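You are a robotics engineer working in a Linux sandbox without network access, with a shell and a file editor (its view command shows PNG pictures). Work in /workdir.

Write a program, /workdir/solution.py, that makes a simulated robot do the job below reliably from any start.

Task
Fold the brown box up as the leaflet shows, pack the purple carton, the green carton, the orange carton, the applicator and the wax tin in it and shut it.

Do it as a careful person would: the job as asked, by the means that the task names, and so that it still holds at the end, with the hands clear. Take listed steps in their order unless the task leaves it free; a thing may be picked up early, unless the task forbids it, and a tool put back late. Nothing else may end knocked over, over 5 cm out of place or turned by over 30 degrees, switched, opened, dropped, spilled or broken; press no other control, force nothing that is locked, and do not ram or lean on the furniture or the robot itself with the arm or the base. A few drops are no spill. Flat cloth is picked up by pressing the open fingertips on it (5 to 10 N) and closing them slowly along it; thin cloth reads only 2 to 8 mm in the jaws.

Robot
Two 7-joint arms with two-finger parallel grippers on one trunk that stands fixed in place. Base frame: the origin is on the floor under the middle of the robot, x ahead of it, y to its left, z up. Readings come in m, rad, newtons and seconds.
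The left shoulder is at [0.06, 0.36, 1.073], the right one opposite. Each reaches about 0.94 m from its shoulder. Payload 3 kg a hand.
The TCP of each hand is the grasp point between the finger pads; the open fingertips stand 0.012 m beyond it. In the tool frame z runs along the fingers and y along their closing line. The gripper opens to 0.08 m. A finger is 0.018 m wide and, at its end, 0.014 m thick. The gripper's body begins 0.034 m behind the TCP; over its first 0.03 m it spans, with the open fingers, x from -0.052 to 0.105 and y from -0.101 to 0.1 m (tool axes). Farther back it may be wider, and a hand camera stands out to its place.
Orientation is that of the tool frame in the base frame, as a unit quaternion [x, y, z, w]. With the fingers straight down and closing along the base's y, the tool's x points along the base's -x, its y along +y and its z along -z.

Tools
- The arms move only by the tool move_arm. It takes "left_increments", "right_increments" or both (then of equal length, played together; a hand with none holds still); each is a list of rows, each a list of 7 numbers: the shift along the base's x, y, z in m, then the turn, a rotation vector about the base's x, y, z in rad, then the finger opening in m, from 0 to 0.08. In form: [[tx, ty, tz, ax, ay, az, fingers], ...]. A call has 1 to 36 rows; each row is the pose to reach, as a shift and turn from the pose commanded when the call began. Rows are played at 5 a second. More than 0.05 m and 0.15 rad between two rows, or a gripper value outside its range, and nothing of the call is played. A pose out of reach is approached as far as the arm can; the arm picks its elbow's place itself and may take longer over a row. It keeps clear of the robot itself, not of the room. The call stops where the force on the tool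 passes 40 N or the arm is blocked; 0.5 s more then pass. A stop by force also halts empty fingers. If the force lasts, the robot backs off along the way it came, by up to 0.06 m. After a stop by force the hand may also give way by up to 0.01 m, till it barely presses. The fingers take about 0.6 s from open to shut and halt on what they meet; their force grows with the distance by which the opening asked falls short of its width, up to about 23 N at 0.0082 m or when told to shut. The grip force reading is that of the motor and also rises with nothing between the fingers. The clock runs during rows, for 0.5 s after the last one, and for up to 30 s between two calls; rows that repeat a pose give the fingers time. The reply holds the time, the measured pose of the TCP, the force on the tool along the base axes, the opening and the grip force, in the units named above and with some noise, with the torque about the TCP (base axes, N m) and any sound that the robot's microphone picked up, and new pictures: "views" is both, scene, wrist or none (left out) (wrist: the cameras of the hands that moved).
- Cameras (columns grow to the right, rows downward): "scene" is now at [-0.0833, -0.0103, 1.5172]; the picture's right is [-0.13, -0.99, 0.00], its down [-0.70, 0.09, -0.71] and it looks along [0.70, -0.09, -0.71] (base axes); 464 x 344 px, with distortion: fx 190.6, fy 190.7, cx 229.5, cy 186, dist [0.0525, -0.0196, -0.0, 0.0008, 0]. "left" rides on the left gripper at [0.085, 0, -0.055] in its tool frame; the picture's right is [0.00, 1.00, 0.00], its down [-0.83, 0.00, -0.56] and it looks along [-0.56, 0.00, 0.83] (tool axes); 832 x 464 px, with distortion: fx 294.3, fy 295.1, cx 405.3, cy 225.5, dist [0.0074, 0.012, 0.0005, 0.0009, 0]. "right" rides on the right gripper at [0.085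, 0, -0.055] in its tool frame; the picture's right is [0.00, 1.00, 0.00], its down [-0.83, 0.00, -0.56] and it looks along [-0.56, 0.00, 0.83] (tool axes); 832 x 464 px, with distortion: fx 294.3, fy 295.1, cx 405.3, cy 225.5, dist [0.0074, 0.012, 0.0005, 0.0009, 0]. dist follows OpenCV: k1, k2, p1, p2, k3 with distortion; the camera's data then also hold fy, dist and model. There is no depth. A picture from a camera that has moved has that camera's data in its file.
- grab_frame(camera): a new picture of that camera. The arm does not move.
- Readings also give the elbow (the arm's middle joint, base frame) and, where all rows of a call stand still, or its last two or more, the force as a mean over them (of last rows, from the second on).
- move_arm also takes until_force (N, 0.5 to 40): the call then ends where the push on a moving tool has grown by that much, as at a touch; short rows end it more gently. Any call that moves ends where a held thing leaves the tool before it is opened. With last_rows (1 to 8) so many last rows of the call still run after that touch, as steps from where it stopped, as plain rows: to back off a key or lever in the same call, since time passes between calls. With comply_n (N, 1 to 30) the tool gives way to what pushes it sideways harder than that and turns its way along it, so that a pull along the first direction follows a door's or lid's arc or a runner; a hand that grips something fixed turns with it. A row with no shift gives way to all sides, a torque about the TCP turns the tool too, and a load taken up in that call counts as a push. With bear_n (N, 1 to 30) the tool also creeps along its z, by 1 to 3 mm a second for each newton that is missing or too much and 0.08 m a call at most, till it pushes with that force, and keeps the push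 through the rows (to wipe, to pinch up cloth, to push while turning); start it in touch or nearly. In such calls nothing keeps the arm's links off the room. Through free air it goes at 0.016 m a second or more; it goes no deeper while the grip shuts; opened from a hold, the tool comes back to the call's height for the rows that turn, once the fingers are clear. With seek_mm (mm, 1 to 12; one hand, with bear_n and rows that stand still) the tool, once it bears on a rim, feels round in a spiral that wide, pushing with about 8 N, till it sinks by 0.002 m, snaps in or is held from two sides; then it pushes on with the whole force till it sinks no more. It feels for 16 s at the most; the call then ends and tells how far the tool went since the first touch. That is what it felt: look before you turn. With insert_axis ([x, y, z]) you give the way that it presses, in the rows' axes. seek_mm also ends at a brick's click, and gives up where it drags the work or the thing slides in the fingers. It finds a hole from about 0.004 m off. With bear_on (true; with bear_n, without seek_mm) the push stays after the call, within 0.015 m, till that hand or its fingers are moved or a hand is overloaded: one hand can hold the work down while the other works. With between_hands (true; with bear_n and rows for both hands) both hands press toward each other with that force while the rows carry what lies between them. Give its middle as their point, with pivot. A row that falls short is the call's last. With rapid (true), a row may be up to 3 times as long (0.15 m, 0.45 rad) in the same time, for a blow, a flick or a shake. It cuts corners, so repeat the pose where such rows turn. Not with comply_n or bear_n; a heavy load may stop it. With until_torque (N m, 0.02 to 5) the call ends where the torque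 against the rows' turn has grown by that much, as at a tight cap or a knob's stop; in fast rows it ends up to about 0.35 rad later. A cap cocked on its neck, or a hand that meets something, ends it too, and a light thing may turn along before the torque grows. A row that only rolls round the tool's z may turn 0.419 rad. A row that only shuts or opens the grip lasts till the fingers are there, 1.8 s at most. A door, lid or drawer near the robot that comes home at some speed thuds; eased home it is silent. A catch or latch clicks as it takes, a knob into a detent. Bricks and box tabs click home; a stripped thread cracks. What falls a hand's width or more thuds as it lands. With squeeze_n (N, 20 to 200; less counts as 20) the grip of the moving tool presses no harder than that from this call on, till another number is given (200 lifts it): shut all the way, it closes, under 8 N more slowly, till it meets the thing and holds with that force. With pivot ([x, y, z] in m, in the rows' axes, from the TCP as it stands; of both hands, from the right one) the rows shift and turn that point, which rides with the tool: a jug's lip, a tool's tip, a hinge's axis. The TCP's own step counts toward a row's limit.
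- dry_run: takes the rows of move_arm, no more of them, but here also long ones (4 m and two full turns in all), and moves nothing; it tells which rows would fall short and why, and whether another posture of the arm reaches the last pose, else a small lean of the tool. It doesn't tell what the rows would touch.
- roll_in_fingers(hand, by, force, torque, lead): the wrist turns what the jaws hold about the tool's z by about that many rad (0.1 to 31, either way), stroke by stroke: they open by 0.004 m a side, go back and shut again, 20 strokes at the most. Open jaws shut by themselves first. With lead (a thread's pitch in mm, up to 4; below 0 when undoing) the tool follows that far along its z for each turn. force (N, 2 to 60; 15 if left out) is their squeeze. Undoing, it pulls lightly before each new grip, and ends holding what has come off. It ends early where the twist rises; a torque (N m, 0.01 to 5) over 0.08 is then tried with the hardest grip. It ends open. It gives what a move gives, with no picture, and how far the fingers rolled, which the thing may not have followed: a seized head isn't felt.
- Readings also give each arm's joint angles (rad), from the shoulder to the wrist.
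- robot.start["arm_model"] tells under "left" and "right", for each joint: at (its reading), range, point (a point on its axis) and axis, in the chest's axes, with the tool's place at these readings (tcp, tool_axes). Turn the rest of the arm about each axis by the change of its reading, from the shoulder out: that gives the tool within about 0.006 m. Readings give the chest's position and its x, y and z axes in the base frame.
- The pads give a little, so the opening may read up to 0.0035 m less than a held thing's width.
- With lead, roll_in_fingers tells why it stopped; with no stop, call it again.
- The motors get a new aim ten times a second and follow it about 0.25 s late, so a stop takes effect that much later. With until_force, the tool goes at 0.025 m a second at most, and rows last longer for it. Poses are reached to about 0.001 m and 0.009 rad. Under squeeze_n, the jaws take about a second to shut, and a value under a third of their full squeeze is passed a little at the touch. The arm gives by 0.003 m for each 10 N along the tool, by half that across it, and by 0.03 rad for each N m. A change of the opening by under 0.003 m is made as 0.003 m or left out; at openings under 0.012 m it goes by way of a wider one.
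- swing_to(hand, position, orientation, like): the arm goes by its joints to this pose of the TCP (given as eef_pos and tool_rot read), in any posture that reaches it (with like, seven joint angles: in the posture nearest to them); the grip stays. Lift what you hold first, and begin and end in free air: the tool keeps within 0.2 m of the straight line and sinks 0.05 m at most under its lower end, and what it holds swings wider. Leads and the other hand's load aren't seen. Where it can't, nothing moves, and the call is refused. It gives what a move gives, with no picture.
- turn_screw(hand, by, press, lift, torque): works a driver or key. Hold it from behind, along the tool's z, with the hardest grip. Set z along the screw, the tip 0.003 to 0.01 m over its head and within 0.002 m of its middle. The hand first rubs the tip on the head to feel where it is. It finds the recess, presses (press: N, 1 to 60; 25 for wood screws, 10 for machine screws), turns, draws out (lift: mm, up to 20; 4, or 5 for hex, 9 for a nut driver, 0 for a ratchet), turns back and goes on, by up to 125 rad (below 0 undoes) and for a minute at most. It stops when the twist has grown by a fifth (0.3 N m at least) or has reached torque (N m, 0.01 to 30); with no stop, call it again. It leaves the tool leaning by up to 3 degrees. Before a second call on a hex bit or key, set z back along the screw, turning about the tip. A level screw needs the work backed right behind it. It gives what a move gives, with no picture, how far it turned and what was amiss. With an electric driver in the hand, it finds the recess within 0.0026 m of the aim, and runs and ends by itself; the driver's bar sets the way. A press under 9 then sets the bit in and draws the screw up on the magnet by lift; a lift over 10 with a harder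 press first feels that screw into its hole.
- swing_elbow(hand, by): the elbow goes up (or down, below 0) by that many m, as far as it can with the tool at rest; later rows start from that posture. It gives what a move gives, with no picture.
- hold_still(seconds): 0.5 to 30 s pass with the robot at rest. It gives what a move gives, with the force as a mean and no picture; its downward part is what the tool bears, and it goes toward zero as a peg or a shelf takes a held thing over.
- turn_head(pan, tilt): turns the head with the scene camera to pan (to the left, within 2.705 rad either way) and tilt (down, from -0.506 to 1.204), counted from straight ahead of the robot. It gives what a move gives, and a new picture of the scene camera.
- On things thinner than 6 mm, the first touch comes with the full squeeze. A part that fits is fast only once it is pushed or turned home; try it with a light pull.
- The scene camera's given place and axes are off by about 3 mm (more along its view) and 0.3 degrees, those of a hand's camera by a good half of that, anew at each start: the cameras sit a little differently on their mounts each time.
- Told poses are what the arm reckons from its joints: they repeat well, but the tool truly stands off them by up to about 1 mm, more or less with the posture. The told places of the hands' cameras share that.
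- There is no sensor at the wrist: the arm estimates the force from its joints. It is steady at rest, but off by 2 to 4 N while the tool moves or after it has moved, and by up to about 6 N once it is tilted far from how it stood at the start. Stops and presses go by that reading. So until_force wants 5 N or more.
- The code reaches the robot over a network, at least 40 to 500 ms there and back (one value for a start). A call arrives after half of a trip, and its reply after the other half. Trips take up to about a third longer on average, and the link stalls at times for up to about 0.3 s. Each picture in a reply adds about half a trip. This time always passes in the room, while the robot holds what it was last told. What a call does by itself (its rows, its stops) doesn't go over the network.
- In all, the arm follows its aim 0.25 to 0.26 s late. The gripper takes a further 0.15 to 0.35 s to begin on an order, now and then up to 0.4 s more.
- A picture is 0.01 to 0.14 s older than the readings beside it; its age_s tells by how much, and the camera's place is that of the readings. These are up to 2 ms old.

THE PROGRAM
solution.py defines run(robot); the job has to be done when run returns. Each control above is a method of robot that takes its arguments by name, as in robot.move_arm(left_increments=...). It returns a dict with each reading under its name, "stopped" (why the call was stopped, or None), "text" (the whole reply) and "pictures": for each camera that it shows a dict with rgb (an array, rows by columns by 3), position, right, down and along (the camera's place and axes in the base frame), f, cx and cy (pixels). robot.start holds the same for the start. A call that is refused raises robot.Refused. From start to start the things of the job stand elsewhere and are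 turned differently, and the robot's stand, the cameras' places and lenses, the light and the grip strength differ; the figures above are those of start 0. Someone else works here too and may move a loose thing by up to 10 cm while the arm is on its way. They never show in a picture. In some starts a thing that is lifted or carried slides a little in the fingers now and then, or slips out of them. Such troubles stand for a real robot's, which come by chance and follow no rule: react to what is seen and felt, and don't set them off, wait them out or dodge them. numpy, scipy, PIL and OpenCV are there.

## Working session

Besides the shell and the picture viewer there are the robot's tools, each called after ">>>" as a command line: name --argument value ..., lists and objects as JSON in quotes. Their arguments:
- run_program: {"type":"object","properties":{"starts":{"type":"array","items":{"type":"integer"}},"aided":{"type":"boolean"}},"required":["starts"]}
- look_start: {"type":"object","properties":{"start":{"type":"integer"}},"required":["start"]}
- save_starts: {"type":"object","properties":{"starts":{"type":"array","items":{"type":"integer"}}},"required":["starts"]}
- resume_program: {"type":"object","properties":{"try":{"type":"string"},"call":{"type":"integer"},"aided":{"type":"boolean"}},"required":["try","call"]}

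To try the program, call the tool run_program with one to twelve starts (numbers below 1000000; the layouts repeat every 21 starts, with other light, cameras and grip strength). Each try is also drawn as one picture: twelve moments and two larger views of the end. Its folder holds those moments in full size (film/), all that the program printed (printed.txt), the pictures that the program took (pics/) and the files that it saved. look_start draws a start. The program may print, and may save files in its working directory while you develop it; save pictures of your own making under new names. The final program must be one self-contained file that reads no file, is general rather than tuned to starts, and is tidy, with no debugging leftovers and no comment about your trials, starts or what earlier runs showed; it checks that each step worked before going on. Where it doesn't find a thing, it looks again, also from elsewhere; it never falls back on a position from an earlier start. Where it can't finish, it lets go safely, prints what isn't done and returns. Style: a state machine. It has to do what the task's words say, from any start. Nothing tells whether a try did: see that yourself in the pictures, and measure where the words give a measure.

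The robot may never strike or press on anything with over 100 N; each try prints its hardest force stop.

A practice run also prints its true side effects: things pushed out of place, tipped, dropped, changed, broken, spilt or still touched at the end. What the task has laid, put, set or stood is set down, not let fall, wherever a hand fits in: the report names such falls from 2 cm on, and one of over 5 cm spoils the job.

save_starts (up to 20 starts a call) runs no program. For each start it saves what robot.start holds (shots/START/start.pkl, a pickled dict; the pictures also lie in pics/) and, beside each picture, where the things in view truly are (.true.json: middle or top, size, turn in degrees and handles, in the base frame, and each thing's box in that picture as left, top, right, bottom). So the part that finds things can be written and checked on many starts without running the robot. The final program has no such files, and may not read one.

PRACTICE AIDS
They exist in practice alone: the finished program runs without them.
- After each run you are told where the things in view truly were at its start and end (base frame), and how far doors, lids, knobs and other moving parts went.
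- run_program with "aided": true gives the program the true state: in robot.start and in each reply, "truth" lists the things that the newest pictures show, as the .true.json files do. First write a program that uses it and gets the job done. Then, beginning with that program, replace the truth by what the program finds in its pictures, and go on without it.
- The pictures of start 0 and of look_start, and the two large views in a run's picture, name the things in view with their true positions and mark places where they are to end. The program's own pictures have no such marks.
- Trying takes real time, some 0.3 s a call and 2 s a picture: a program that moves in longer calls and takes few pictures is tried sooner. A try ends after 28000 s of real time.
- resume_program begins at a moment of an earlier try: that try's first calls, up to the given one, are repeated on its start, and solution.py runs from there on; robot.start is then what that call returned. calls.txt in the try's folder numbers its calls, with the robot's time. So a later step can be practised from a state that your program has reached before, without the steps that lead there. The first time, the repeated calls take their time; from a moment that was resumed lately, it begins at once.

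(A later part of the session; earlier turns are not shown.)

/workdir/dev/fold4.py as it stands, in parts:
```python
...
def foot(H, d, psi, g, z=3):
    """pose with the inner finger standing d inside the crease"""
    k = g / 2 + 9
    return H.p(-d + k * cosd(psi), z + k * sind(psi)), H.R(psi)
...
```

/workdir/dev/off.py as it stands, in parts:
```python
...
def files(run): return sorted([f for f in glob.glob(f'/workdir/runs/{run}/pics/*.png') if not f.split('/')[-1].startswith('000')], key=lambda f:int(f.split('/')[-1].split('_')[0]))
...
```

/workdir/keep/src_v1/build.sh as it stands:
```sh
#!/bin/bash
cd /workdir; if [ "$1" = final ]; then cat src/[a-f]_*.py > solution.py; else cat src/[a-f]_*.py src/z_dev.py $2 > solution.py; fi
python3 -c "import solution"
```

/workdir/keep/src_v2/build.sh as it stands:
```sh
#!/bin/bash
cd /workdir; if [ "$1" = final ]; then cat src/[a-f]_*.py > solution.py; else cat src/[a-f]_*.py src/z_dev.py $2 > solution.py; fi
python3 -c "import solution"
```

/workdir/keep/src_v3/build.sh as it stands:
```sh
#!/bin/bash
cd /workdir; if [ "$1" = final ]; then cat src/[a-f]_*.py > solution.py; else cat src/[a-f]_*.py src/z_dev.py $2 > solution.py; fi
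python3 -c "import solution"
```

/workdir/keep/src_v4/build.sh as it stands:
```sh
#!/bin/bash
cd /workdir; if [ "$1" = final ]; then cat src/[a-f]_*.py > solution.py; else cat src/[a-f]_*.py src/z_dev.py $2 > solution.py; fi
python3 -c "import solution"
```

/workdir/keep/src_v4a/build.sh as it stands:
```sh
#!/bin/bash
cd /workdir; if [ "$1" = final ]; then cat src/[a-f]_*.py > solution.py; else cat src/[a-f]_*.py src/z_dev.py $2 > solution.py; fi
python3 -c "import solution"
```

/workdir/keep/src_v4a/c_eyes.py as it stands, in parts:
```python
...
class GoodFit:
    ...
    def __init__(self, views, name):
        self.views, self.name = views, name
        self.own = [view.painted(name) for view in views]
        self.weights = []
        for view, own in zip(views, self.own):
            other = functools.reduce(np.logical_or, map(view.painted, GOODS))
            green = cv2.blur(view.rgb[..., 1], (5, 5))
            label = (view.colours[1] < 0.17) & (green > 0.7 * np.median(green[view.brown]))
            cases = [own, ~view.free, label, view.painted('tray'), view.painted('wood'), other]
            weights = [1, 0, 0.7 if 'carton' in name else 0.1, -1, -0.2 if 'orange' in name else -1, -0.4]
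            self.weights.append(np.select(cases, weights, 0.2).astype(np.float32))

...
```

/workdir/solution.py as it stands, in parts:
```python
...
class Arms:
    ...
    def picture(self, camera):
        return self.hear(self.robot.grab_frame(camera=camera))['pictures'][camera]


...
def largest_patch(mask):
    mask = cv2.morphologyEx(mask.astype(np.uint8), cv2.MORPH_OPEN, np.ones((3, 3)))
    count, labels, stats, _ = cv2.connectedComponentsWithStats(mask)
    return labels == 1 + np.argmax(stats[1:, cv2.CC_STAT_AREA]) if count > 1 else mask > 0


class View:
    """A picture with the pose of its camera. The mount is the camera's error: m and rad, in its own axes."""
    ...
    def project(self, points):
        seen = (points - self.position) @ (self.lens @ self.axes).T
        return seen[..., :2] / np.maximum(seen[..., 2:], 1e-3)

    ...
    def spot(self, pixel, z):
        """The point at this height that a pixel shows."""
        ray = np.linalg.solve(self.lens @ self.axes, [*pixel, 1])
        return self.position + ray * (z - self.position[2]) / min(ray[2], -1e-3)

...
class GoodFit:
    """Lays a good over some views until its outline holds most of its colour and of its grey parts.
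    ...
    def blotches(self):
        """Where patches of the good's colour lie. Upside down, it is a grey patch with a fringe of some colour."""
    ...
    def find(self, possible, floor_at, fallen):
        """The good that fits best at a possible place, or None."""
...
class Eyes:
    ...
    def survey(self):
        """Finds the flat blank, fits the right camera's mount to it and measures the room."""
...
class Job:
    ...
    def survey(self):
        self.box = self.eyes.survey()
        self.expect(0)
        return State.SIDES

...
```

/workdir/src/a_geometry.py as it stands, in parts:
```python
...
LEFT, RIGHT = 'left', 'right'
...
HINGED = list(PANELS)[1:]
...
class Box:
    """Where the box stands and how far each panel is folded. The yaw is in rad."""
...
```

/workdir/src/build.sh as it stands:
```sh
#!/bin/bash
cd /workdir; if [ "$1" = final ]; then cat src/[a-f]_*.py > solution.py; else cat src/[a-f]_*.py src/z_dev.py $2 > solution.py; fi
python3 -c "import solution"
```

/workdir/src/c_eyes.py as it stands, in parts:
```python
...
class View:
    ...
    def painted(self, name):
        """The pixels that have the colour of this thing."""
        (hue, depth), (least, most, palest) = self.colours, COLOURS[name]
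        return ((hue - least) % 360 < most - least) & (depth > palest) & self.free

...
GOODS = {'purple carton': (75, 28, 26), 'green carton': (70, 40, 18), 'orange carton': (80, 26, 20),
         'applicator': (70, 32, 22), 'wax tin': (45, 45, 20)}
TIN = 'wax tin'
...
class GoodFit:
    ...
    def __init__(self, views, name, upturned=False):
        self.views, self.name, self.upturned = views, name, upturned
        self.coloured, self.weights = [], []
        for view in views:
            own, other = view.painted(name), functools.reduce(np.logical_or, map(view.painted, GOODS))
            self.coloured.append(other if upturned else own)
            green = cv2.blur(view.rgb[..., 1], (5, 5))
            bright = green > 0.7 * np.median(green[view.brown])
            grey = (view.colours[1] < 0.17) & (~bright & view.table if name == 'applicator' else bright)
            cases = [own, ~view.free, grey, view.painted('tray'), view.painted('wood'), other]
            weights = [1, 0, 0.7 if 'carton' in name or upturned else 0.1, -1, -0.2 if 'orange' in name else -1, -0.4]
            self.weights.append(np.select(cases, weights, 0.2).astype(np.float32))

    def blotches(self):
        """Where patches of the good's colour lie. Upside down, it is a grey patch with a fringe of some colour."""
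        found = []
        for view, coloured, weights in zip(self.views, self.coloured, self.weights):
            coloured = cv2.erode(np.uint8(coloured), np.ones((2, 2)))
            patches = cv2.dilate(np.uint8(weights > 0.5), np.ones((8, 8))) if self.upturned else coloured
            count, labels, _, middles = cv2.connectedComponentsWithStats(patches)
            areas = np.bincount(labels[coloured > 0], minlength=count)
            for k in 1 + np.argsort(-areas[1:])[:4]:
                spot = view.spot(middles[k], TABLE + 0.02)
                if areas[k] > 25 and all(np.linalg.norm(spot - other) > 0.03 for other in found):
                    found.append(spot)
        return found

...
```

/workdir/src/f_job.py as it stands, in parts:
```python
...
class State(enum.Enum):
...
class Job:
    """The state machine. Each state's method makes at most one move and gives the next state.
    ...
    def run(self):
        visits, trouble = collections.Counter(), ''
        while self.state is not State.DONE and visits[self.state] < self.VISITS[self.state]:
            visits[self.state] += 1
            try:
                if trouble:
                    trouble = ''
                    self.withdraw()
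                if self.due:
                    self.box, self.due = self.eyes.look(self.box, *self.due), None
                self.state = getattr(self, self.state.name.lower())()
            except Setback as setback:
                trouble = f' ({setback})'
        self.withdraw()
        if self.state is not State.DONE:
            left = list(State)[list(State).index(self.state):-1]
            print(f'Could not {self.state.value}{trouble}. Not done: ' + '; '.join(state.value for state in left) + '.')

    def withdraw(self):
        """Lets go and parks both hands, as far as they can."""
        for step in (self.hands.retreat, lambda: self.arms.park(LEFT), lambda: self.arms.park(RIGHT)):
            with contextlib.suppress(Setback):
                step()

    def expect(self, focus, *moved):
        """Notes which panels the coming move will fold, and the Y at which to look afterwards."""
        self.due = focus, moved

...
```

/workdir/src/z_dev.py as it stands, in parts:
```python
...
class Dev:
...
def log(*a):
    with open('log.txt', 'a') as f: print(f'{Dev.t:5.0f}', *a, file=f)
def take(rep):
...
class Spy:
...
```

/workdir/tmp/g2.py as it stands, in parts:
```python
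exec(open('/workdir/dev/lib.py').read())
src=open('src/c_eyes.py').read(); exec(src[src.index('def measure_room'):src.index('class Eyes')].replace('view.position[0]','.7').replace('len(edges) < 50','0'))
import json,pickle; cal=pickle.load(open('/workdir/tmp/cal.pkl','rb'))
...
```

View /workdir/runs/118_start71/film.png

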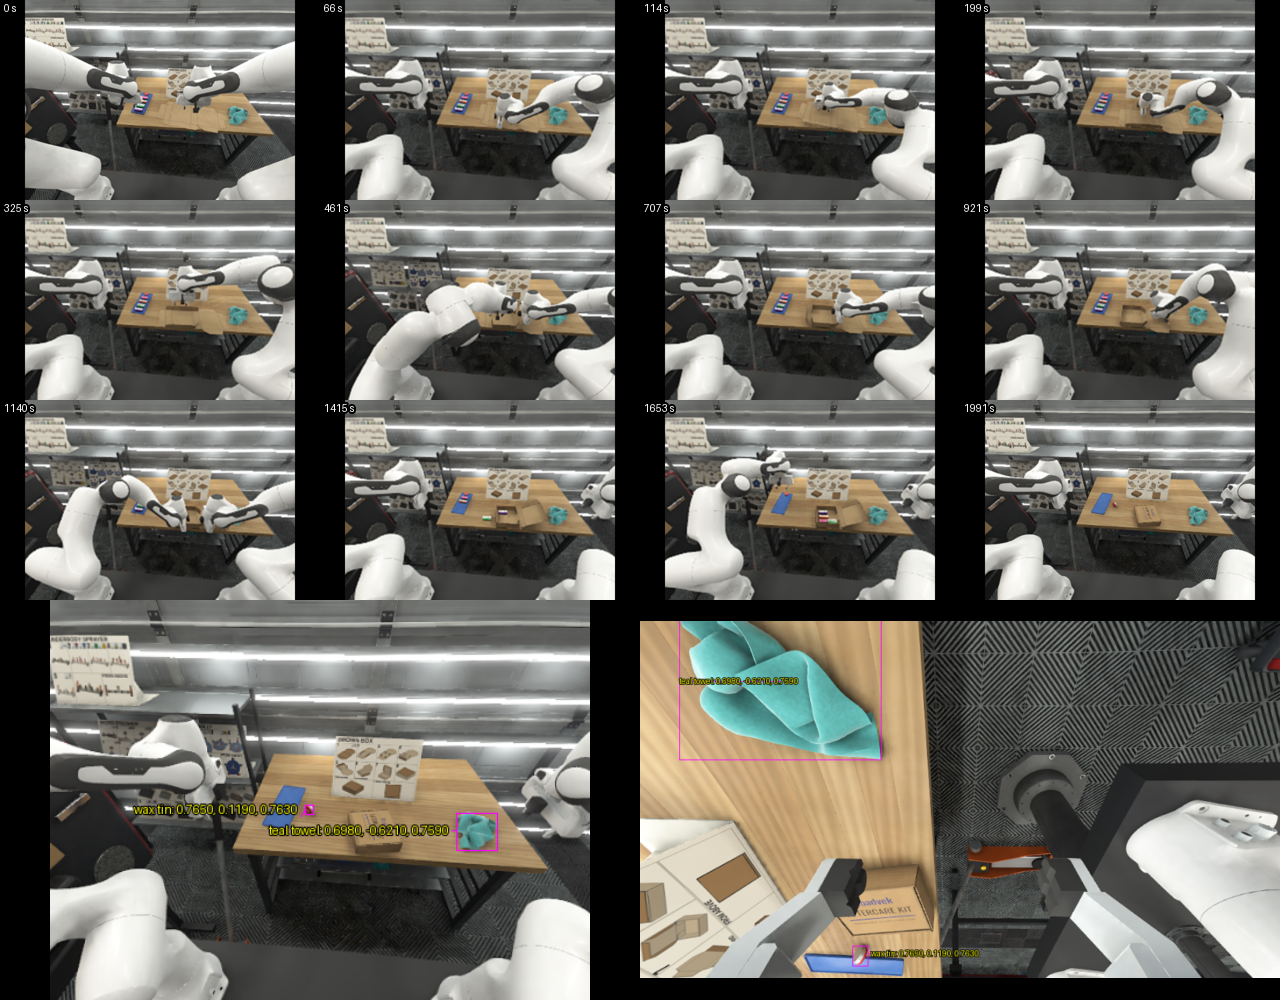

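```bash
cd /workdir && head -3 runs/118_start71/calls.txt; awk '$1>=640' runs/118_start71/calls.txt | cut -c1-170 | head -120; ls runs/118_start71/pics/*.png | tail -26 | xargs -n1 basename | tr '\n' ' '
```

```text
1 1.8 s move_arm
2 1.9 s grab_frame
3 11.8 s move_arm
640 1681.2 s move_arm
641 1684.2 s move_arm
642 1691.0 s move_arm
643 1692.5 s move_arm
644 1695.9 s move_arm
645 1696.0 s grab_frame
646 1699.8 s move_arm
647 1699.9 s grab_frame
648 1712.7 s move_arm
649 1712.8 s grab_frame
650 1714.9 s move_arm
651 1717.9 s move_arm
652 1719.1 s move_arm
653 1720.1 s move_arm
654 1723.1 s move_arm
655 1726.3 s move_arm
656 1729.9 s move_arm
657 1730.0 s grab_frame
658 1733.9 s move_arm
659 1734.0 s grab_frame
660 1746.4 s move_arm
661 1746.5 s grab_frame
662 1748.6 s move_arm
663 1751.7 s move_arm
664 1752.9 s move_arm
665 1753.9 s move_arm
666 1756.9 s move_arm
667 1760.1 s move_arm
668 1763.7 s move_arm
669 1763.8 s grab_frame
670 1767.7 s move_arm
671 1767.8 s grab_frame
672 1780.7 s move_arm
673 1780.8 s grab_frame
674 1783.0 s move_arm
675 1786.0 s move_arm
676 1787.2 s move_arm
677 1788.2 s move_arm
678 1791.2 s move_arm
679 1795.2 s move_arm
680 1799.3 s move_arm
681 1799.4 s grab_frame
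682 1803.3 s move_arm
683 1803.4 s grab_frame
684 1813.4 s move_arm
685 1813.5 s grab_frame
686 1815.0 s move_arm
687 1818.0 s move_arm
688 1819.2 s move_arm
689 1820.2 s move_arm
690 1823.0 s move_arm
691 1826.9 s move_arm
692 1831.1 s move_arm
693 1831.2 s grab_frame
694 1835.1 s move_arm
695 1835.2 s grab_frame
696 1845.1 s move_arm
697 1845.2 s grab_frame
698 1847.2 s move_arm
699 1850.2 s move_arm
700 1851.4 s move_arm
701 1852.4 s move_arm
702 1855.4 s move_arm
703 1858.6 s move_arm
704 1862.2 s move_arm
705 1862.3 s grab_frame
706 1866.1 s move_arm
707 1866.2 s grab_frame
708 1874.3 s move_arm
709 1874.4 s grab_frame
710 1878.3 s move_arm
711 1878.4 s grab_frame
712 1884.6 s move_arm
713 1885.8 s move_arm
714 1887.0 s move_arm
715 1887.8 s move_arm
716 1892.2 s move_arm
717 1898.2 s move_arm
718 1900.0 s move_arm
719 1905.7 s move_arm
720 1908.8 s move_arm
721 1911.8 s move_arm
722 1913.7 s move_arm
723 1915.5 s move_arm
724 1916.9 s move_arm
725 1918.2 s move_arm
726 1919.4 s move_arm
727 1920.5 s move_arm
728 1921.8 s move_arm
729 1922.8 s move_arm
730 1923.9 s move_arm
731 1925.7 s move_arm
732 1926.9 s move_arm
733 1932.7 s move_arm
734 1937.4 s swing_to
735 1940.8 s move_arm
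736 1940.9 s grab_frame
737 1944.9 s move_arm
738 1945.0 s grab_frame
739 1954.3 s move_arm
740 1962.1 s move_arm
741 1962.8 s move_arm
742 1968.5 s hold_still
743 1971.1 s move_arm
744 1973.4 s move_arm
745 1973.5 s grab_frame
746 1977.4 s move_arm
747 1977.5 s grab_frame
748 1983.8 s move_arm
749 1986.4 s move_arm
750 1990.6 s move_arm
684_right.png 689_left.png 692_left.png 705_right.png 707_right.png 709_right.png 717_right.png 719_right.png 722_right.png 730_right.png 732_right.png 734_right.png 742_right.png 744_right.png 746_right.png 754_right.png 756_right.png 759_right.png 767_right.png 769_right.png 771_right.png 773_right.png 798_right.png 801_right.png 808_right.png 810_right.png 
```

```bash
cd /workdir && ls runs/118_start71/pics/*.png | tail -32 | xargs -n1 basename | tr '\n' ' '; python3 - <<'E'
from PIL import Image, ImageDraw
fs='689_left 692_left 705_right 707_right 709_right 722_right'.split()
im=Image.new('RGB',(832*2,464*3))
for i,f in enumerate(fs):
    p=Image.open(f'/workdir/runs/118_start71/pics/{f}.png').convert('RGB'); ImageDraw.Draw(p).text((4,4),f,fill=(255,255,0)); im.paste(p,(i%2*832,i//2*464))
im.save('/workdir/tmp/a.png')
E
```

```text
652_left.png 664_right.png 666_right.png 669_left.png 672_right.png 682_right.png 684_right.png 689_left.png 692_left.png 705_right.png 707_right.png 709_right.png 717_right.png 719_right.png 722_right.png 730_right.png 732_right.png 734_right.png 742_right.png 744_right.png 746_right.png 754_right.png 756_right.png 759_right.png 767_right.png 769_right.png 771_right.png 773_right.png 798_right.png 801_right.png 808_right.png 810_right.png 
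```

View /workdir/tmp/a.png

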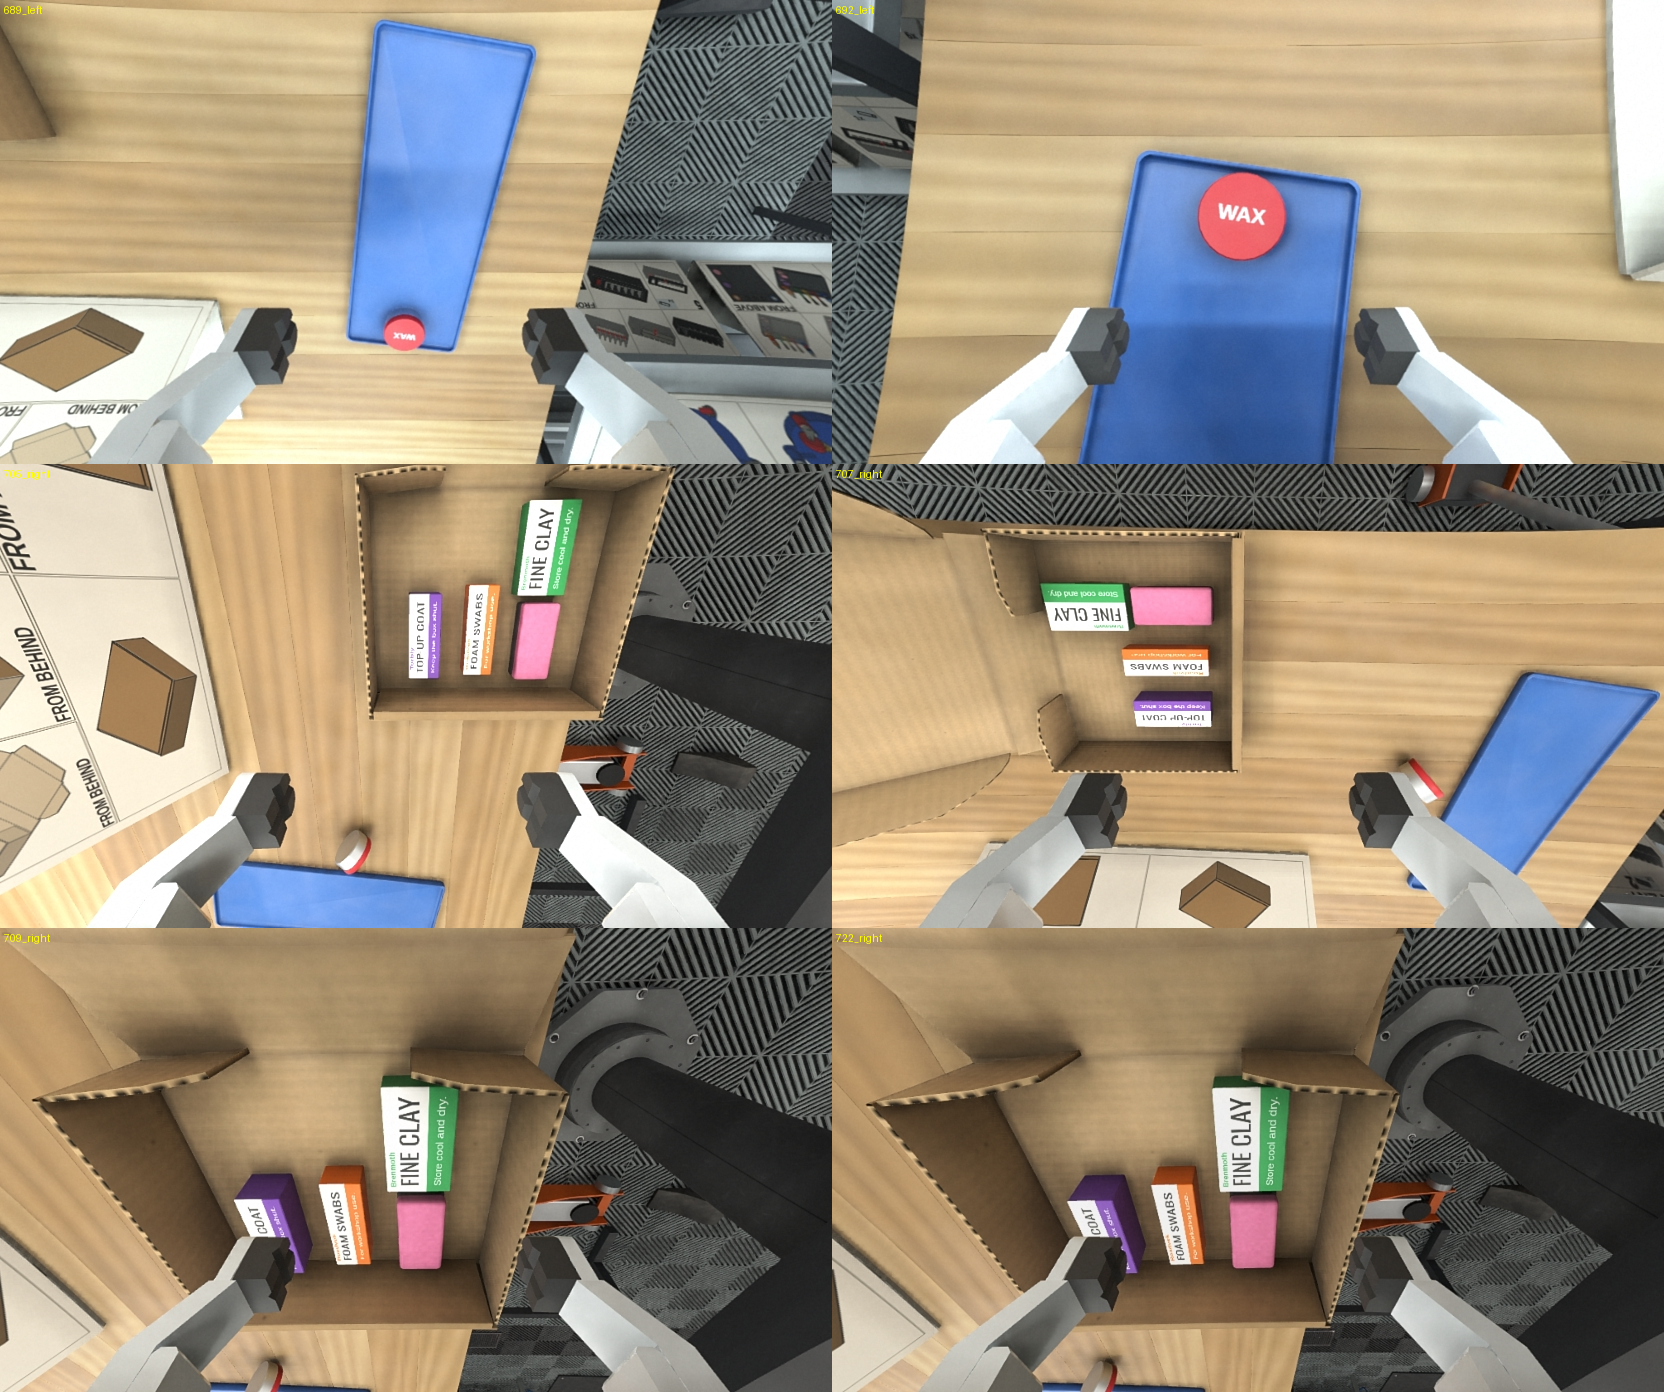

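```bash
cd /workdir
python3 - <<'E'
p='src/c_eyes.py'; s=open(p).read()
b="""        self.own = [view.painted(name) for view in views]
        self.weights = []
        for view, own in zip(views, self.own):
            other = functools.reduce(np.logical_or, map(view.painted, GOODS))
"""
a="""        self.coloured, self.weights = [], []
        for view in views:
            own, other = view.painted(name), functools.reduce(np.logical_or, map(view.painted, GOODS))
            self.coloured.append(other if upturned else own)
"""
assert a in s; s=s.replace(a,b)
b='''        """Where patches of the good's colour lie. Upside down, the colour only fringes a grey patch."""
        found = []
        for view, own, weights in zip(self.views, self.own, self.weights):
            own = cv2.erode(np.uint8(own), np.ones((2, 2)))
            patches = cv2.dilate(np.uint8(weights > 0.5), np.ones((4, 4))) if self.upturned else own
            count, labels, _, middles = cv2.connectedComponentsWithStats(patches)
            areas = np.bincount(labels[own > 0], minlength=count)
'''
a='''        """Where patches of the good's colour lie. Upside down, it is a grey patch with a fringe of some colour."""
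        found = []
        for view, coloured, weights in zip(self.views, self.coloured, self.weights):
            coloured = cv2.erode(np.uint8(coloured), np.ones((2, 2)))
            patches = cv2.dilate(np.uint8(weights > 0.5), np.ones((8, 8))) if self.upturned else coloured
            count, labels, _, middles = cv2.connectedComponentsWithStats(patches)
            areas = np.bincount(labels[coloured > 0], minlength=count)
'''
assert a in s; s=s.replace(a,b)
open(p,'w').write(s)
E
src/build.sh dev; cat dev/data.py; ls runs | grep -E "^(098|099|107|108|118)" | tr '\n' ' '
```

```text
"""looks of earlier runs with their pictures"""
import json, glob, numpy as np
from PIL import Image
def looks(run):
    d = sorted(glob.glob(f'/workdir/runs/{run}*'))[0]
    meta = [(f, json.load(open(f))) for f in sorted(glob.glob(d + '/pics/*.json'), key=lambda f: int(f.split('/')[-1].split('_')[0])) if 'true' not in f]
    out, k = [], 0
    for l in open(d + '/looks.jsonl'):
        L = json.loads(l); L['files'] = []
        for cam, pos in L['pics']:
            while not (cam in meta[k][0].split('/')[-1] and np.abs(np.subtract(meta[k][1]['position'], pos)).max() < 2e-4): k += 1
            L['files'].append(meta[k][0].replace('.json', '.png')); k += 1
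        out.append(L)
    return out
def picture(f):
    c = json.load(open(f.replace('.png', '.json'))); c['rgb'] = np.array(Image.open(f).convert('RGB')); return c
098_start11 098_start13 098_start14 098_start15 098_start18 098_start19 099_start22 099_start23 099_start24 099_start25 099_start26 099_start28 099_start29 099_start30 107_start39 107_start40 107_start41 107_start43 107_start50 107_start51 107_start52 107_start53 107_start55 107_start57 108_start105 108_start54 108_start56 108_start58 108_start59 108_start65 108_start67 108_start68 108_start69 108_start87 108_start91 118_start60 118_start61 118_start62 118_start64 118_start71 118_start72 118_start73 118_start74 118_start75 118_start76 
```

```bash
cd /workdir && cat > tmp/fp.py <<'E'
# false sightings of fallen goods: search everywhere but where the good really is
import sys; sys.path[:0]=['/workdir','/workdir/dev']
import solution as S, data, off, numpy as np, math, cv2, os
from multiprocessing import Pool
def num(f): return int(f.split('/')[-1].split('_')[0])
def one(run):
    m,room=off.survey(S,run); F=off.files(run); out=[]; n=0
    tray=cv2.convexHull(np.float32(room.tray)); lefts=[i for i,f in enumerate(F) if 'left' in f][1:]
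    sets=[]; i=lefts[0]-2
    while i<len(F)-6:
        if 'left' in F[i]: sets.append(F[i:i+1]); i+=1
        elif 'right' in F[i+1] and num(F[i+1])-num(F[i])==2: sets.append(F[i:i+2]); i+=2
        else: sets.append(F[i:i+1]); i+=1
    for fs in sets[-14:]:
        V=[S.View(data.picture(f),m if 'right' in f else np.zeros(6)) for f in fs]
        near=lambda s: room.edge<s[0]<1 and -.6<s[1]<.36
        for name in (S.TIN,'applicator'):
            G=S.GoodFit(V,name); spots=[s for s in G.blotches() if near(s)]
            areas=[S.largest_patch(v.painted(name)) for v in V]
            true=[v.spot(np.argwhere(a).mean(0)[::-1],S.TABLE+.02) for v,a in zip(V,areas) if a.sum()>200]
            ok=lambda s: near(s) and all(np.linalg.norm(s[:2]-t[:2])>.06 for t in true) and cv2.pointPolygonTest(tray,(float(s[0]),float(s[1])),True)<-.02
            for up in (False,True):
                n+=1; g=S.GoodFit(V,name,up).find(ok,lambda s:S.TABLE+.002,True)
                if g: out.append(f'{run} {[os.path.basename(f)[:-4] for f in fs]} {name} up={up} {g.foot.round(3)} tilt {g.tilt}')
    return n,out
if __name__=='__main__':
    with Pool(2) as P: R=P.map(one,sys.argv[1:],1)
    print(sum(r[0] for r in R),'searches'); print(*[o for r in R for o in r[1]],sep='\n')
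E
time OMP_NUM_THREADS=1 python3 tmp/fp.py $(ls runs | grep -E "^(118|107)") 2>&1 | tail -50
```

```text
1120 searches
107_start41 ['710_right'] wax tin up=False [0.583 0.224 0.755] tilt 45
107_start57 ['722_right'] wax tin up=False [0.578 0.255 0.742] tilt 0
118_start60 ['723_right'] wax tin up=False [0.563 0.263 0.75 ] tilt 22
118_start62 ['631_right'] wax tin up=False [0.656 0.255 0.742] tilt 0
118_start71 ['705_right', '707_right'] wax tin up=True [0.761 0.122 0.757] tilt 65
118_start71 ['730_right', '732_right'] wax tin up=True [0.761 0.123 0.757] tilt 65
118_start71 ['754_right', '756_right'] wax tin up=True [0.759 0.121 0.757] tilt 65
real	5m0.289s
user	8m51.817s
sys	0m38.001s
```

```bash
cd /workdir && python3 - <<'E'
import sys; sys.path[:0]=['/workdir','/workdir/dev']
import solution as S, data, numpy as np
from PIL import Image, ImageDraw
C=[('107_start41','710',[.583,.224,.755]),('107_start57','722',[.578,.255,.742]),('118_start60','723',[.563,.263,.75]),('118_start62','631',[.656,.255,.742])]
im=Image.new('RGB',(832*2,464*2))
for i,(r,n,p) in enumerate(C):
    v=S.View(data.picture(f'/workdir/runs/{r}/pics/{n}_right.png')); a=Image.fromarray(v.rgb); x,y=v.project(np.array(p)+[0,0,.01])
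    ImageDraw.Draw(a).ellipse((x-30,y-30,x+30,y+30),outline=(0,255,0)); im.paste(a,(i%2*832,i//2*464))
im.resize((1248,696)).save('tmp/a.png')
E
```

```text
(no output)
```

View /workdir/tmp/a.png

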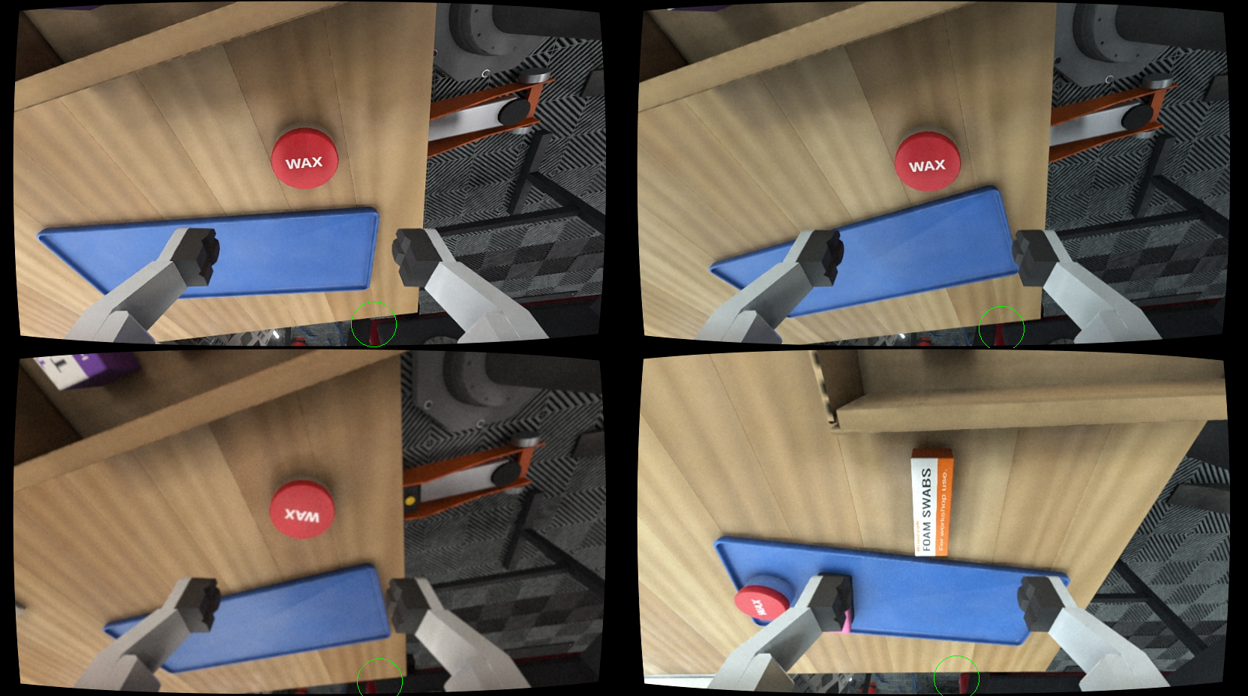

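```bash
cd /workdir && python3 - <<'E'
p='src/f_job.py'; s=open(p).read()
a="""        self.withdraw()
        if self.state is not State.DONE:
"""
b="""        self.withdraw()
        for name in sorted(self.packer.unplaced):
            print(f'The {name} slipped from the fingers and was not set down again.')
        if self.state is not State.DONE:
"""
assert a in s; open(p,'w').write(s.replace(a,b))
E
src/build.sh dev
```

```text
(no output)
```

>>> run_program --starts '[71]' --aided false

```text
start 71: the program ran to its end; ended at 1960 s after 745 calls; force stops 0; side effects: none; picture: runs/119_start71/film.png
truly, at the start (base frame, m): brown box middle [0.679, -0.132, 0.741], turned 171.0 degrees; purple carton middle [0.687, 0.262, 0.757], turned -98.0 degrees; brown box inside top [0.679, -0.134, 0.743], turned 171.0 degrees; green carton middle [0.751, 0.253, 0.753], turned -98.0 degrees; orange carton middle [0.814, 0.243, 0.754], turned -98.0 degrees; applicator middle [0.873, 0.235, 0.755], turned -98.0 degrees; wax tin middle [0.937, 0.225, 0.754], turned -98.0 degrees; brown box right side middle [0.553, -0.112, 0.741], turned to 0.0 degrees (shut 90.0, open 0.0); brown box right back ear middle [0.535, -0.228, 0.741], turned to 0.0 degrees (shut 90.0, open 0.0); brown box right front ear middle [0.571, 0.004, 0.741], turned to -0.0 degrees (shut 90.0, open 0.0); brown box right lid wing middle [0.526, -0.346, 0.741], turned to 0.0 degrees (shut 90.0, open 0.0); brown box back wall middle [0.661, -0.249, 0.741], turned to -0.0 degrees (shut 90.0, open 0.0); brown box front wall middle [0.698, -0.015, 0.741], turned to -0.0 degrees (shut 90.0, open 0.0); brown box lid middle [0.643, -0.361, 0.741], turned to 0.0 degrees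 (shut 90.0, open 0.0); brown box wall top middle [0.702, 0.014, 0.741], turned to -0.0 degrees (shut 90.0, open 0.0); brown box inner wall middle [0.707, 0.043, 0.741], turned to -0.0 degrees (shut 90.0, open 0.0)
truly, at the end (base frame, m): wax tin middle [0.688, -0.219, 0.753], turned -168.0 degrees; teal towel middle [0.698, -0.621, 0.759], its own corners [[0.714, -0.613, 0.741], [0.76, -0.7, 0.741], [0.714, -0.652, 0.791], [0.596, -0.531, 0.741]], 29% lying open
truly, parts that move: brown box right side turns from 90 (shut) to 0 (open) degrees: 0 at the start, 0 to 142.6 on the way, 89.4 at the end; brown box right back ear turns from 90 (shut) to 0 (open) degrees: 0 at the start, -17.5 to 147.7 on the way, 90 at the end; brown box right front ear turns from 90 (shut) to 0 (open) degrees: -0 at the start, -17.5 to 138.3 on the way, 89.6 at the end; brown box right lid wing turns from 90 (shut) to 0 (open) degrees: 0 at the start, 0 to 104.7 on the way, 88 at the end; brown box back wall turns from 90 (shut) to 0 (open) degrees: -0 at the start, -1.3 to 90.5 on the way, 90.5 at the end; brown box front wall turns from 90 (shut) to 0 (open) degrees: -0 at the start, -0.2 to 90.5 on the way, 89.5 at the end; brown box lid turns from 90 (shut) to 0 (open) degrees: 0 at the start, -0.9 to 90.4 on the way, 90.4 at the end; brown box wall top turns from 90 (shut) to 0 (open) degrees: -0 at the start, -0.1 to 119.3 on the way, 90.6 at the end
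END State.DONE 1959.6
```

```bash
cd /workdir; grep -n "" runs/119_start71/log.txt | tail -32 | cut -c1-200
```

```text
136: 1639    to [ -2. -22.   3.]
137: 1656    box (0.634,-0.176,+1.3)  q0.92
138: 1667    goods in: 3
139: 1672    hover app(0.874,0.233,82)
140: 1672 pick applicator left pitch 0 open 48 rise 4 h 9 call 636
141: 1680    to [  20. -170.    3.]
142: 1701    box (0.634,-0.176,+1.2)  q0.94
143: 1709    parked right [-2.05  1.16  1.81  2.27 -1.11  1.47 -1.33]
144: 1712    goods in: 3
145: 1721    hover app(0.607,0.005,-89)
146: 1721 pick applicator right pitch 0 open 46 rise 0 h 9 call 655
147: 1728    to [ 50. -34.   3.]
148: 1745    box (0.634,-0.176,+1.3)  q0.93
149: 1757    goods in: 4
150: 1765    hover wax(0.938,0.223,9)
151: 1765 pick wax tin left pitch 40 open 59 rise 4 h 10 call 673
152: 1773    to [  20. -170.    3.]
153: 1806    box (0.634,-0.176,+1.3)  q0.91
154: 1806    goods in: 4
155: 1813    hover wax(0.610,-0.003,19)
156: 1813 pick wax tin right pitch 0 open 59 rise 0 h 9 call 690
157: 1820    to [-40.  50.   3.]
158: 1839    box (0.634,-0.176,+1.4)  q0.89
159: 1839    goods in: pur[-53. -25.] gre[48. 46.] ora[ -3. -21.] app[ 48. -32.] wax[-42.  50.]
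160: 1850    box (0.634,-0.175,+1.4) LW=51 q0.89
161: 1850 shut_lid call 706
162: 1898    -> 178.51351351351352
163: 1917    box (0.643,-0.173,+4.8) BW=92 LID=88 RW=86 LW=90 LBE=89 q0.91
164: 1917 press_lid call 733
165: 1942    -> 53.60038346468332
166: 1947    box (0.643,-0.174,+4.9) RW=84 RBE=89 LW=82 q1.00
167: 1960 END State.DONE
```

```bash
cd /workdir && awk '$1>=626 && $1<=646' runs/118_start71/calls.txt | tr '\n' ';'; cat > tmp/r71.py <<'E'

def run(robot):
    take(robot.start); job = Dev.job = Job(Spy(robot))
    import sys; sys.path.insert(0,'/workdir/dev'); import off, data, types
    job.eyes.mount[RIGHT], job.eyes.room = off.survey(types.SimpleNamespace(**globals()), '118_start71')
    f=dict.fromkeys(HINGED,90.); f.update({'back':29,'lid':1,'flap':100,'near wing':52,'far wing':52,'near back ear':88,'far back ear':88})
    job.box=Box(.634,-.176,math.pi+math.radians(1),f); job.state=State.PACK; job.expect(-50); Job.VISITS[State.PACK]=10
    job.packer.unplaced={TIN}
    try: job.run(); print('END', job.state, Dev.t); log('END', job.state)
    except Exception as e:
        log(traceback.format_exc()[-900:]); print('FAILED', repr(e)[:200])
E
src/build.sh dev tmp/r71.py
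```

```text
626 1646.8 s move_arm;627 1649.8 s swing_to;628 1653.4 s move_arm;629 1653.5 s grab_frame;630 1659.9 s move_arm;631 1661.8 s move_arm;632 1661.9 s grab_frame;633 1663.4 s move_arm;634 1666.4 s move_arm;635 1668.1 s move_arm;636 1669.3 s move_arm;637 1670.1 s move_arm;638 1675.5 s move_arm;639 1680.1 s move_arm;640 1681.2 s move_arm;641 1684.2 s move_arm;642 1691.0 s move_arm;643 1692.5 s move_arm;644 1695.9 s move_arm;645 1696.0 s grab_frame;646 1699.8 s move_arm;
```

>>> resume_program --try "118_start71" --call 643 --aided true

```text
start 71: the program ran to its end; ended at 2119 s after 177 calls; force stops 0; side effects: none; picture: runs/120_start71/film.png
truly, at the start (base frame, m): brown box middle [0.679, -0.132, 0.741], turned 171.0 degrees; purple carton middle [0.687, 0.262, 0.757], turned -98.0 degrees; brown box inside top [0.679, -0.134, 0.743], turned 171.0 degrees; green carton middle [0.751, 0.253, 0.753], turned -98.0 degrees; orange carton middle [0.814, 0.243, 0.754], turned -98.0 degrees; applicator middle [0.873, 0.235, 0.755], turned -98.0 degrees; wax tin middle [0.937, 0.225, 0.754], turned -98.0 degrees; brown box right side middle [0.553, -0.112, 0.741], turned to 0.0 degrees (shut 90.0, open 0.0); brown box right back ear middle [0.535, -0.228, 0.741], turned to 0.0 degrees (shut 90.0, open 0.0); brown box right front ear middle [0.571, 0.004, 0.741], turned to -0.0 degrees (shut 90.0, open 0.0); brown box right lid wing middle [0.526, -0.346, 0.741], turned to 0.0 degrees (shut 90.0, open 0.0); brown box back wall middle [0.661, -0.249, 0.741], turned to -0.0 degrees (shut 90.0, open 0.0); brown box front wall middle [0.698, -0.015, 0.741], turned to -0.0 degrees (shut 90.0, open 0.0); brown box lid middle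 [0.643, -0.361, 0.741], turned to 0.0 degrees (shut 90.0, open 0.0); brown box wall top middle [0.702, 0.014, 0.741], turned to -0.0 degrees (shut 90.0, open 0.0); brown box inner wall middle [0.707, 0.043, 0.741], turned to -0.0 degrees (shut 90.0, open 0.0)
truly, at the end (base frame, m): brown box middle [0.641, -0.171, 0.741], turned -175.0 degrees; purple carton middle [0.692, -0.141, 0.756], turned -85.0 degrees; green carton middle [0.599, -0.22, 0.752], turned -85.0 degrees; orange carton middle [0.642, -0.148, 0.753], turned -85.0 degrees; applicator middle [0.59, -0.143, 0.754], turned -85.0 degrees; wax tin middle [0.687, -0.22, 0.753], turned -54.0 degrees; teal towel middle [0.698, -0.621, 0.759], its own corners [[0.714, -0.613, 0.741], [0.76, -0.7, 0.741], [0.714, -0.652, 0.791], [0.595, -0.533, 0.741]], 29% lying open; brown box right back ear middle [0.577, -0.266, 0.768], turned to 89.9 degrees (shut 90.0, open 0.0); brown box back wall middle [0.65, -0.262, 0.768], turned to 90.4 degrees (shut 90.0, open 0.0)
truly, parts that move: brown box right side turns from 90 (shut) to 0 (open) degrees: 0 at the start, 0 to 142.6 on the way, 89.4 at the end; brown box right back ear turns from 90 (shut) to 0 (open) degrees: 0 at the start, -17.6 to 146.4 on the way, 89.9 at the end; brown box right front ear turns from 90 (shut) to 0 (open) degrees: -0 at the start, -17.7 to 140.2 on the way, 89.6 at the end; brown box right lid wing turns from 90 (shut) to 0 (open) degrees: 0 at the start, 0 to 104.6 on the way, 88 at the end; brown box back wall turns from 90 (shut) to 0 (open) degrees: -0 at the start, -1.4 to 90.4 on the way, 90.4 at the end; brown box front wall turns from 90 (shut) to 0 (open) degrees: -0 at the start, -0.2 to 90.5 on the way, 89.5 at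 the end; brown box lid turns from 90 (shut) to 0 (open) degrees: 0 at the start, -0.8 to 90.4 on the way, 90.4 at the end; brown box wall top turns from 90 (shut) to 0 (open) degrees: -0 at the start, -0.1 to 124.6 on the way, 90.6 at the end
END State.DONE 2118.8
```

```bash
cd /workdir; cut -c1-220 runs/120_start71/log.txt | head -60
```

```text
 1692    parked left [-1.88  0.99  1.93  2.48 -0.95  1.31 -0.95]
 1712    box (0.631,-0.174,+0.8) FW=90 WT=91 IW=89 BW=29 FL=101 RS=90 RW=52 RFE=90 RBE=85 LS=89 LW=52 LFE=90 LBE=84 q0.91
 1721    parked right [-2.17  0.72  1.78  2.31 -0.78  1.15 -1.52]
 1725    goods wax(0.765,0.116,-56)E(0,-3,2,0d,t86) in: 4
 1728    hover wax(0.767,0.118,-45)E(2,-1,2,0d,t86)
 1728 pick wax tin left pitch 0 open 59 rise 15 h 9 call 9
 1736    moved wax tin [0.766, 0.119, 0.762] -> [0.766, 0.119, 0.793] 44.0 86
 1736    to [  20. -170.    3.]
 1737    moved wax tin [0.766, 0.119, 0.793] -> [0.766, 0.119, 0.804] 44.0 86
 1739    moved wax tin [0.766, 0.119, 0.804] -> [0.61, -0.003, 0.804] 0.0 86
 1743    moved wax tin [0.61, -0.003, 0.804] -> [0.61, -0.004, 0.762] 0.0 86
 1745    moved wax tin [0.61, -0.004, 0.762] -> [0.616, -0.004, 0.763] 1.0 86
 1756    box (0.631,-0.174,+0.8)  q0.92
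 1756    goods wax(0.616,-0.002,-89)E(-0,2,2,0d,t86) in: 4
 1763    hover wax(0.617,-0.000,89)E(1,4,2,0d,t86)
 1763 pick wax tin right pitch 0 open 59 rise 15 h 9 call 24
 1771    moved wax tin [0.617, -0.004, 0.762] -> [0.617, -0.004, 0.792] 0.0 86
 1771    to [  20. -170.    3.]
 1772    moved wax tin [0.617, -0.004, 0.792] -> [0.616, -0.005, 0.804] 0.0 86
 1772    moved wax tin [0.616, -0.005, 0.804] -> [0.61, -0.009, 0.805] 1.0 86
 1776    moved wax tin [0.61, -0.009, 0.805] -> [0.61, -0.008, 0.762] 1.0 86
 1779    moved wax tin [0.61, -0.008, 0.762] -> [0.606, -0.009, 0.763] 1.0 86
 1785    box (0.631,-0.174,+0.8)  q0.95
 1785    goods wax(0.607,-0.007,-87)E(1,2,2,0d,t86) in: 4
 1793    hover wax(0.607,-0.004,90)E(1,5,2,0d,t86)
 1793 pick wax tin right pitch 0 open 59 rise 15 h 9 call 38
 1801    moved wax tin [0.608, -0.009, 0.763] -> [0.607, -0.009, 0.792] 1.0 86
 1801    to [  20. -170.    3.]
 1802    moved wax tin [0.607, -0.009, 0.792] -> [0.607, -0.009, 0.805] 1.0 86
 1803    moved wax tin [0.607, -0.009, 0.805] -> [0.61, -0.007, 0.805] 1.0 86
 1807    moved wax tin [0.61, -0.007, 0.805] -> [0.611, -0.007, 0.763] 1.0 87
 1809    moved wax tin [0.611, -0.007, 0.763] -> [0.608, -0.008, 0.763] 1.0 86
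 1815    box (0.631,-0.174,+0.8)  q0.86
 1815    goods wax(0.608,-0.005,-86)E(-0,3,2,0d,t86) in: 4
 1823    hover wax(0.608,-0.003,-89)E(-0,5,2,0d,t86)
 1823 pick wax tin right pitch 0 open 59 rise 15 h 9 call 52
 1830    moved wax tin [0.609, -0.008, 0.762] -> [0.609, -0.008, 0.792] 1.0 86
 1830    to [  20. -170.    3.]
 1831    moved wax tin [0.609, -0.008, 0.792] -> [0.609, -0.008, 0.804] 1.0 86
 1836    moved wax tin [0.611, -0.008, 0.804] -> [0.611, -0.008, 0.762] 1.0 86
 1844    box (0.631,-0.174,+0.8)  q0.89
 1844    goods wax(0.607,-0.006,-85)E(-2,3,2,0d,t86) in: 4
 1852    hover wax(0.609,-0.005,-89)E(-0,4,2,0d,t86)
 1852 pick wax tin right pitch 0 open 59 rise 15 h 9 call 66
 1859    moved wax tin [0.61, -0.009, 0.762] -> [0.609, -0.009, 0.792] 0.0 86
 1859    to [  20. -170.    3.]
 1860    moved wax tin [0.609, -0.009, 0.792] -> [0.609, -0.009, 0.805] 0.0 86
 1865    moved wax tin [0.61, -0.009, 0.804] -> [0.611, -0.008, 0.762] 0.0 88
 1873    box (0.631,-0.174,+0.8)  q0.89
 1873    goods wax(0.610,-0.007,-88)E(0,2,2,0d,t86) in: 4
 1881    hover wax(0.610,-0.005,90)E(-0,4,2,0d,t86)
 1881 pick wax tin right pitch 0 open 59 rise 15 h 9 call 80
 1888    moved wax tin [0.61, -0.009, 0.762] -> [0.61, -0.009, 0.792] 1.0 86
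 1888    to [  20. -170.    3.]
 1889    moved wax tin [0.61, -0.009, 0.792] -> [0.609, -0.009, 0.804] 1.0 86
 1894    moved wax tin [0.609, -0.007, 0.804] -> [0.61, -0.007, 0.762] 2.0 86
 1896    moved wax tin [0.61, -0.007, 0.762] -> [0.6, -0.007, 0.763] 2.0 86
 1902    box (0.631,-0.174,+0.8)  q0.93
 1902    goods wax(0.600,-0.005,-83)E(0,2,2,0d,t86) in: 4
 1910    hover wax(0.600,-0.003,-86)E(-0,4,2,0d,t86)
```

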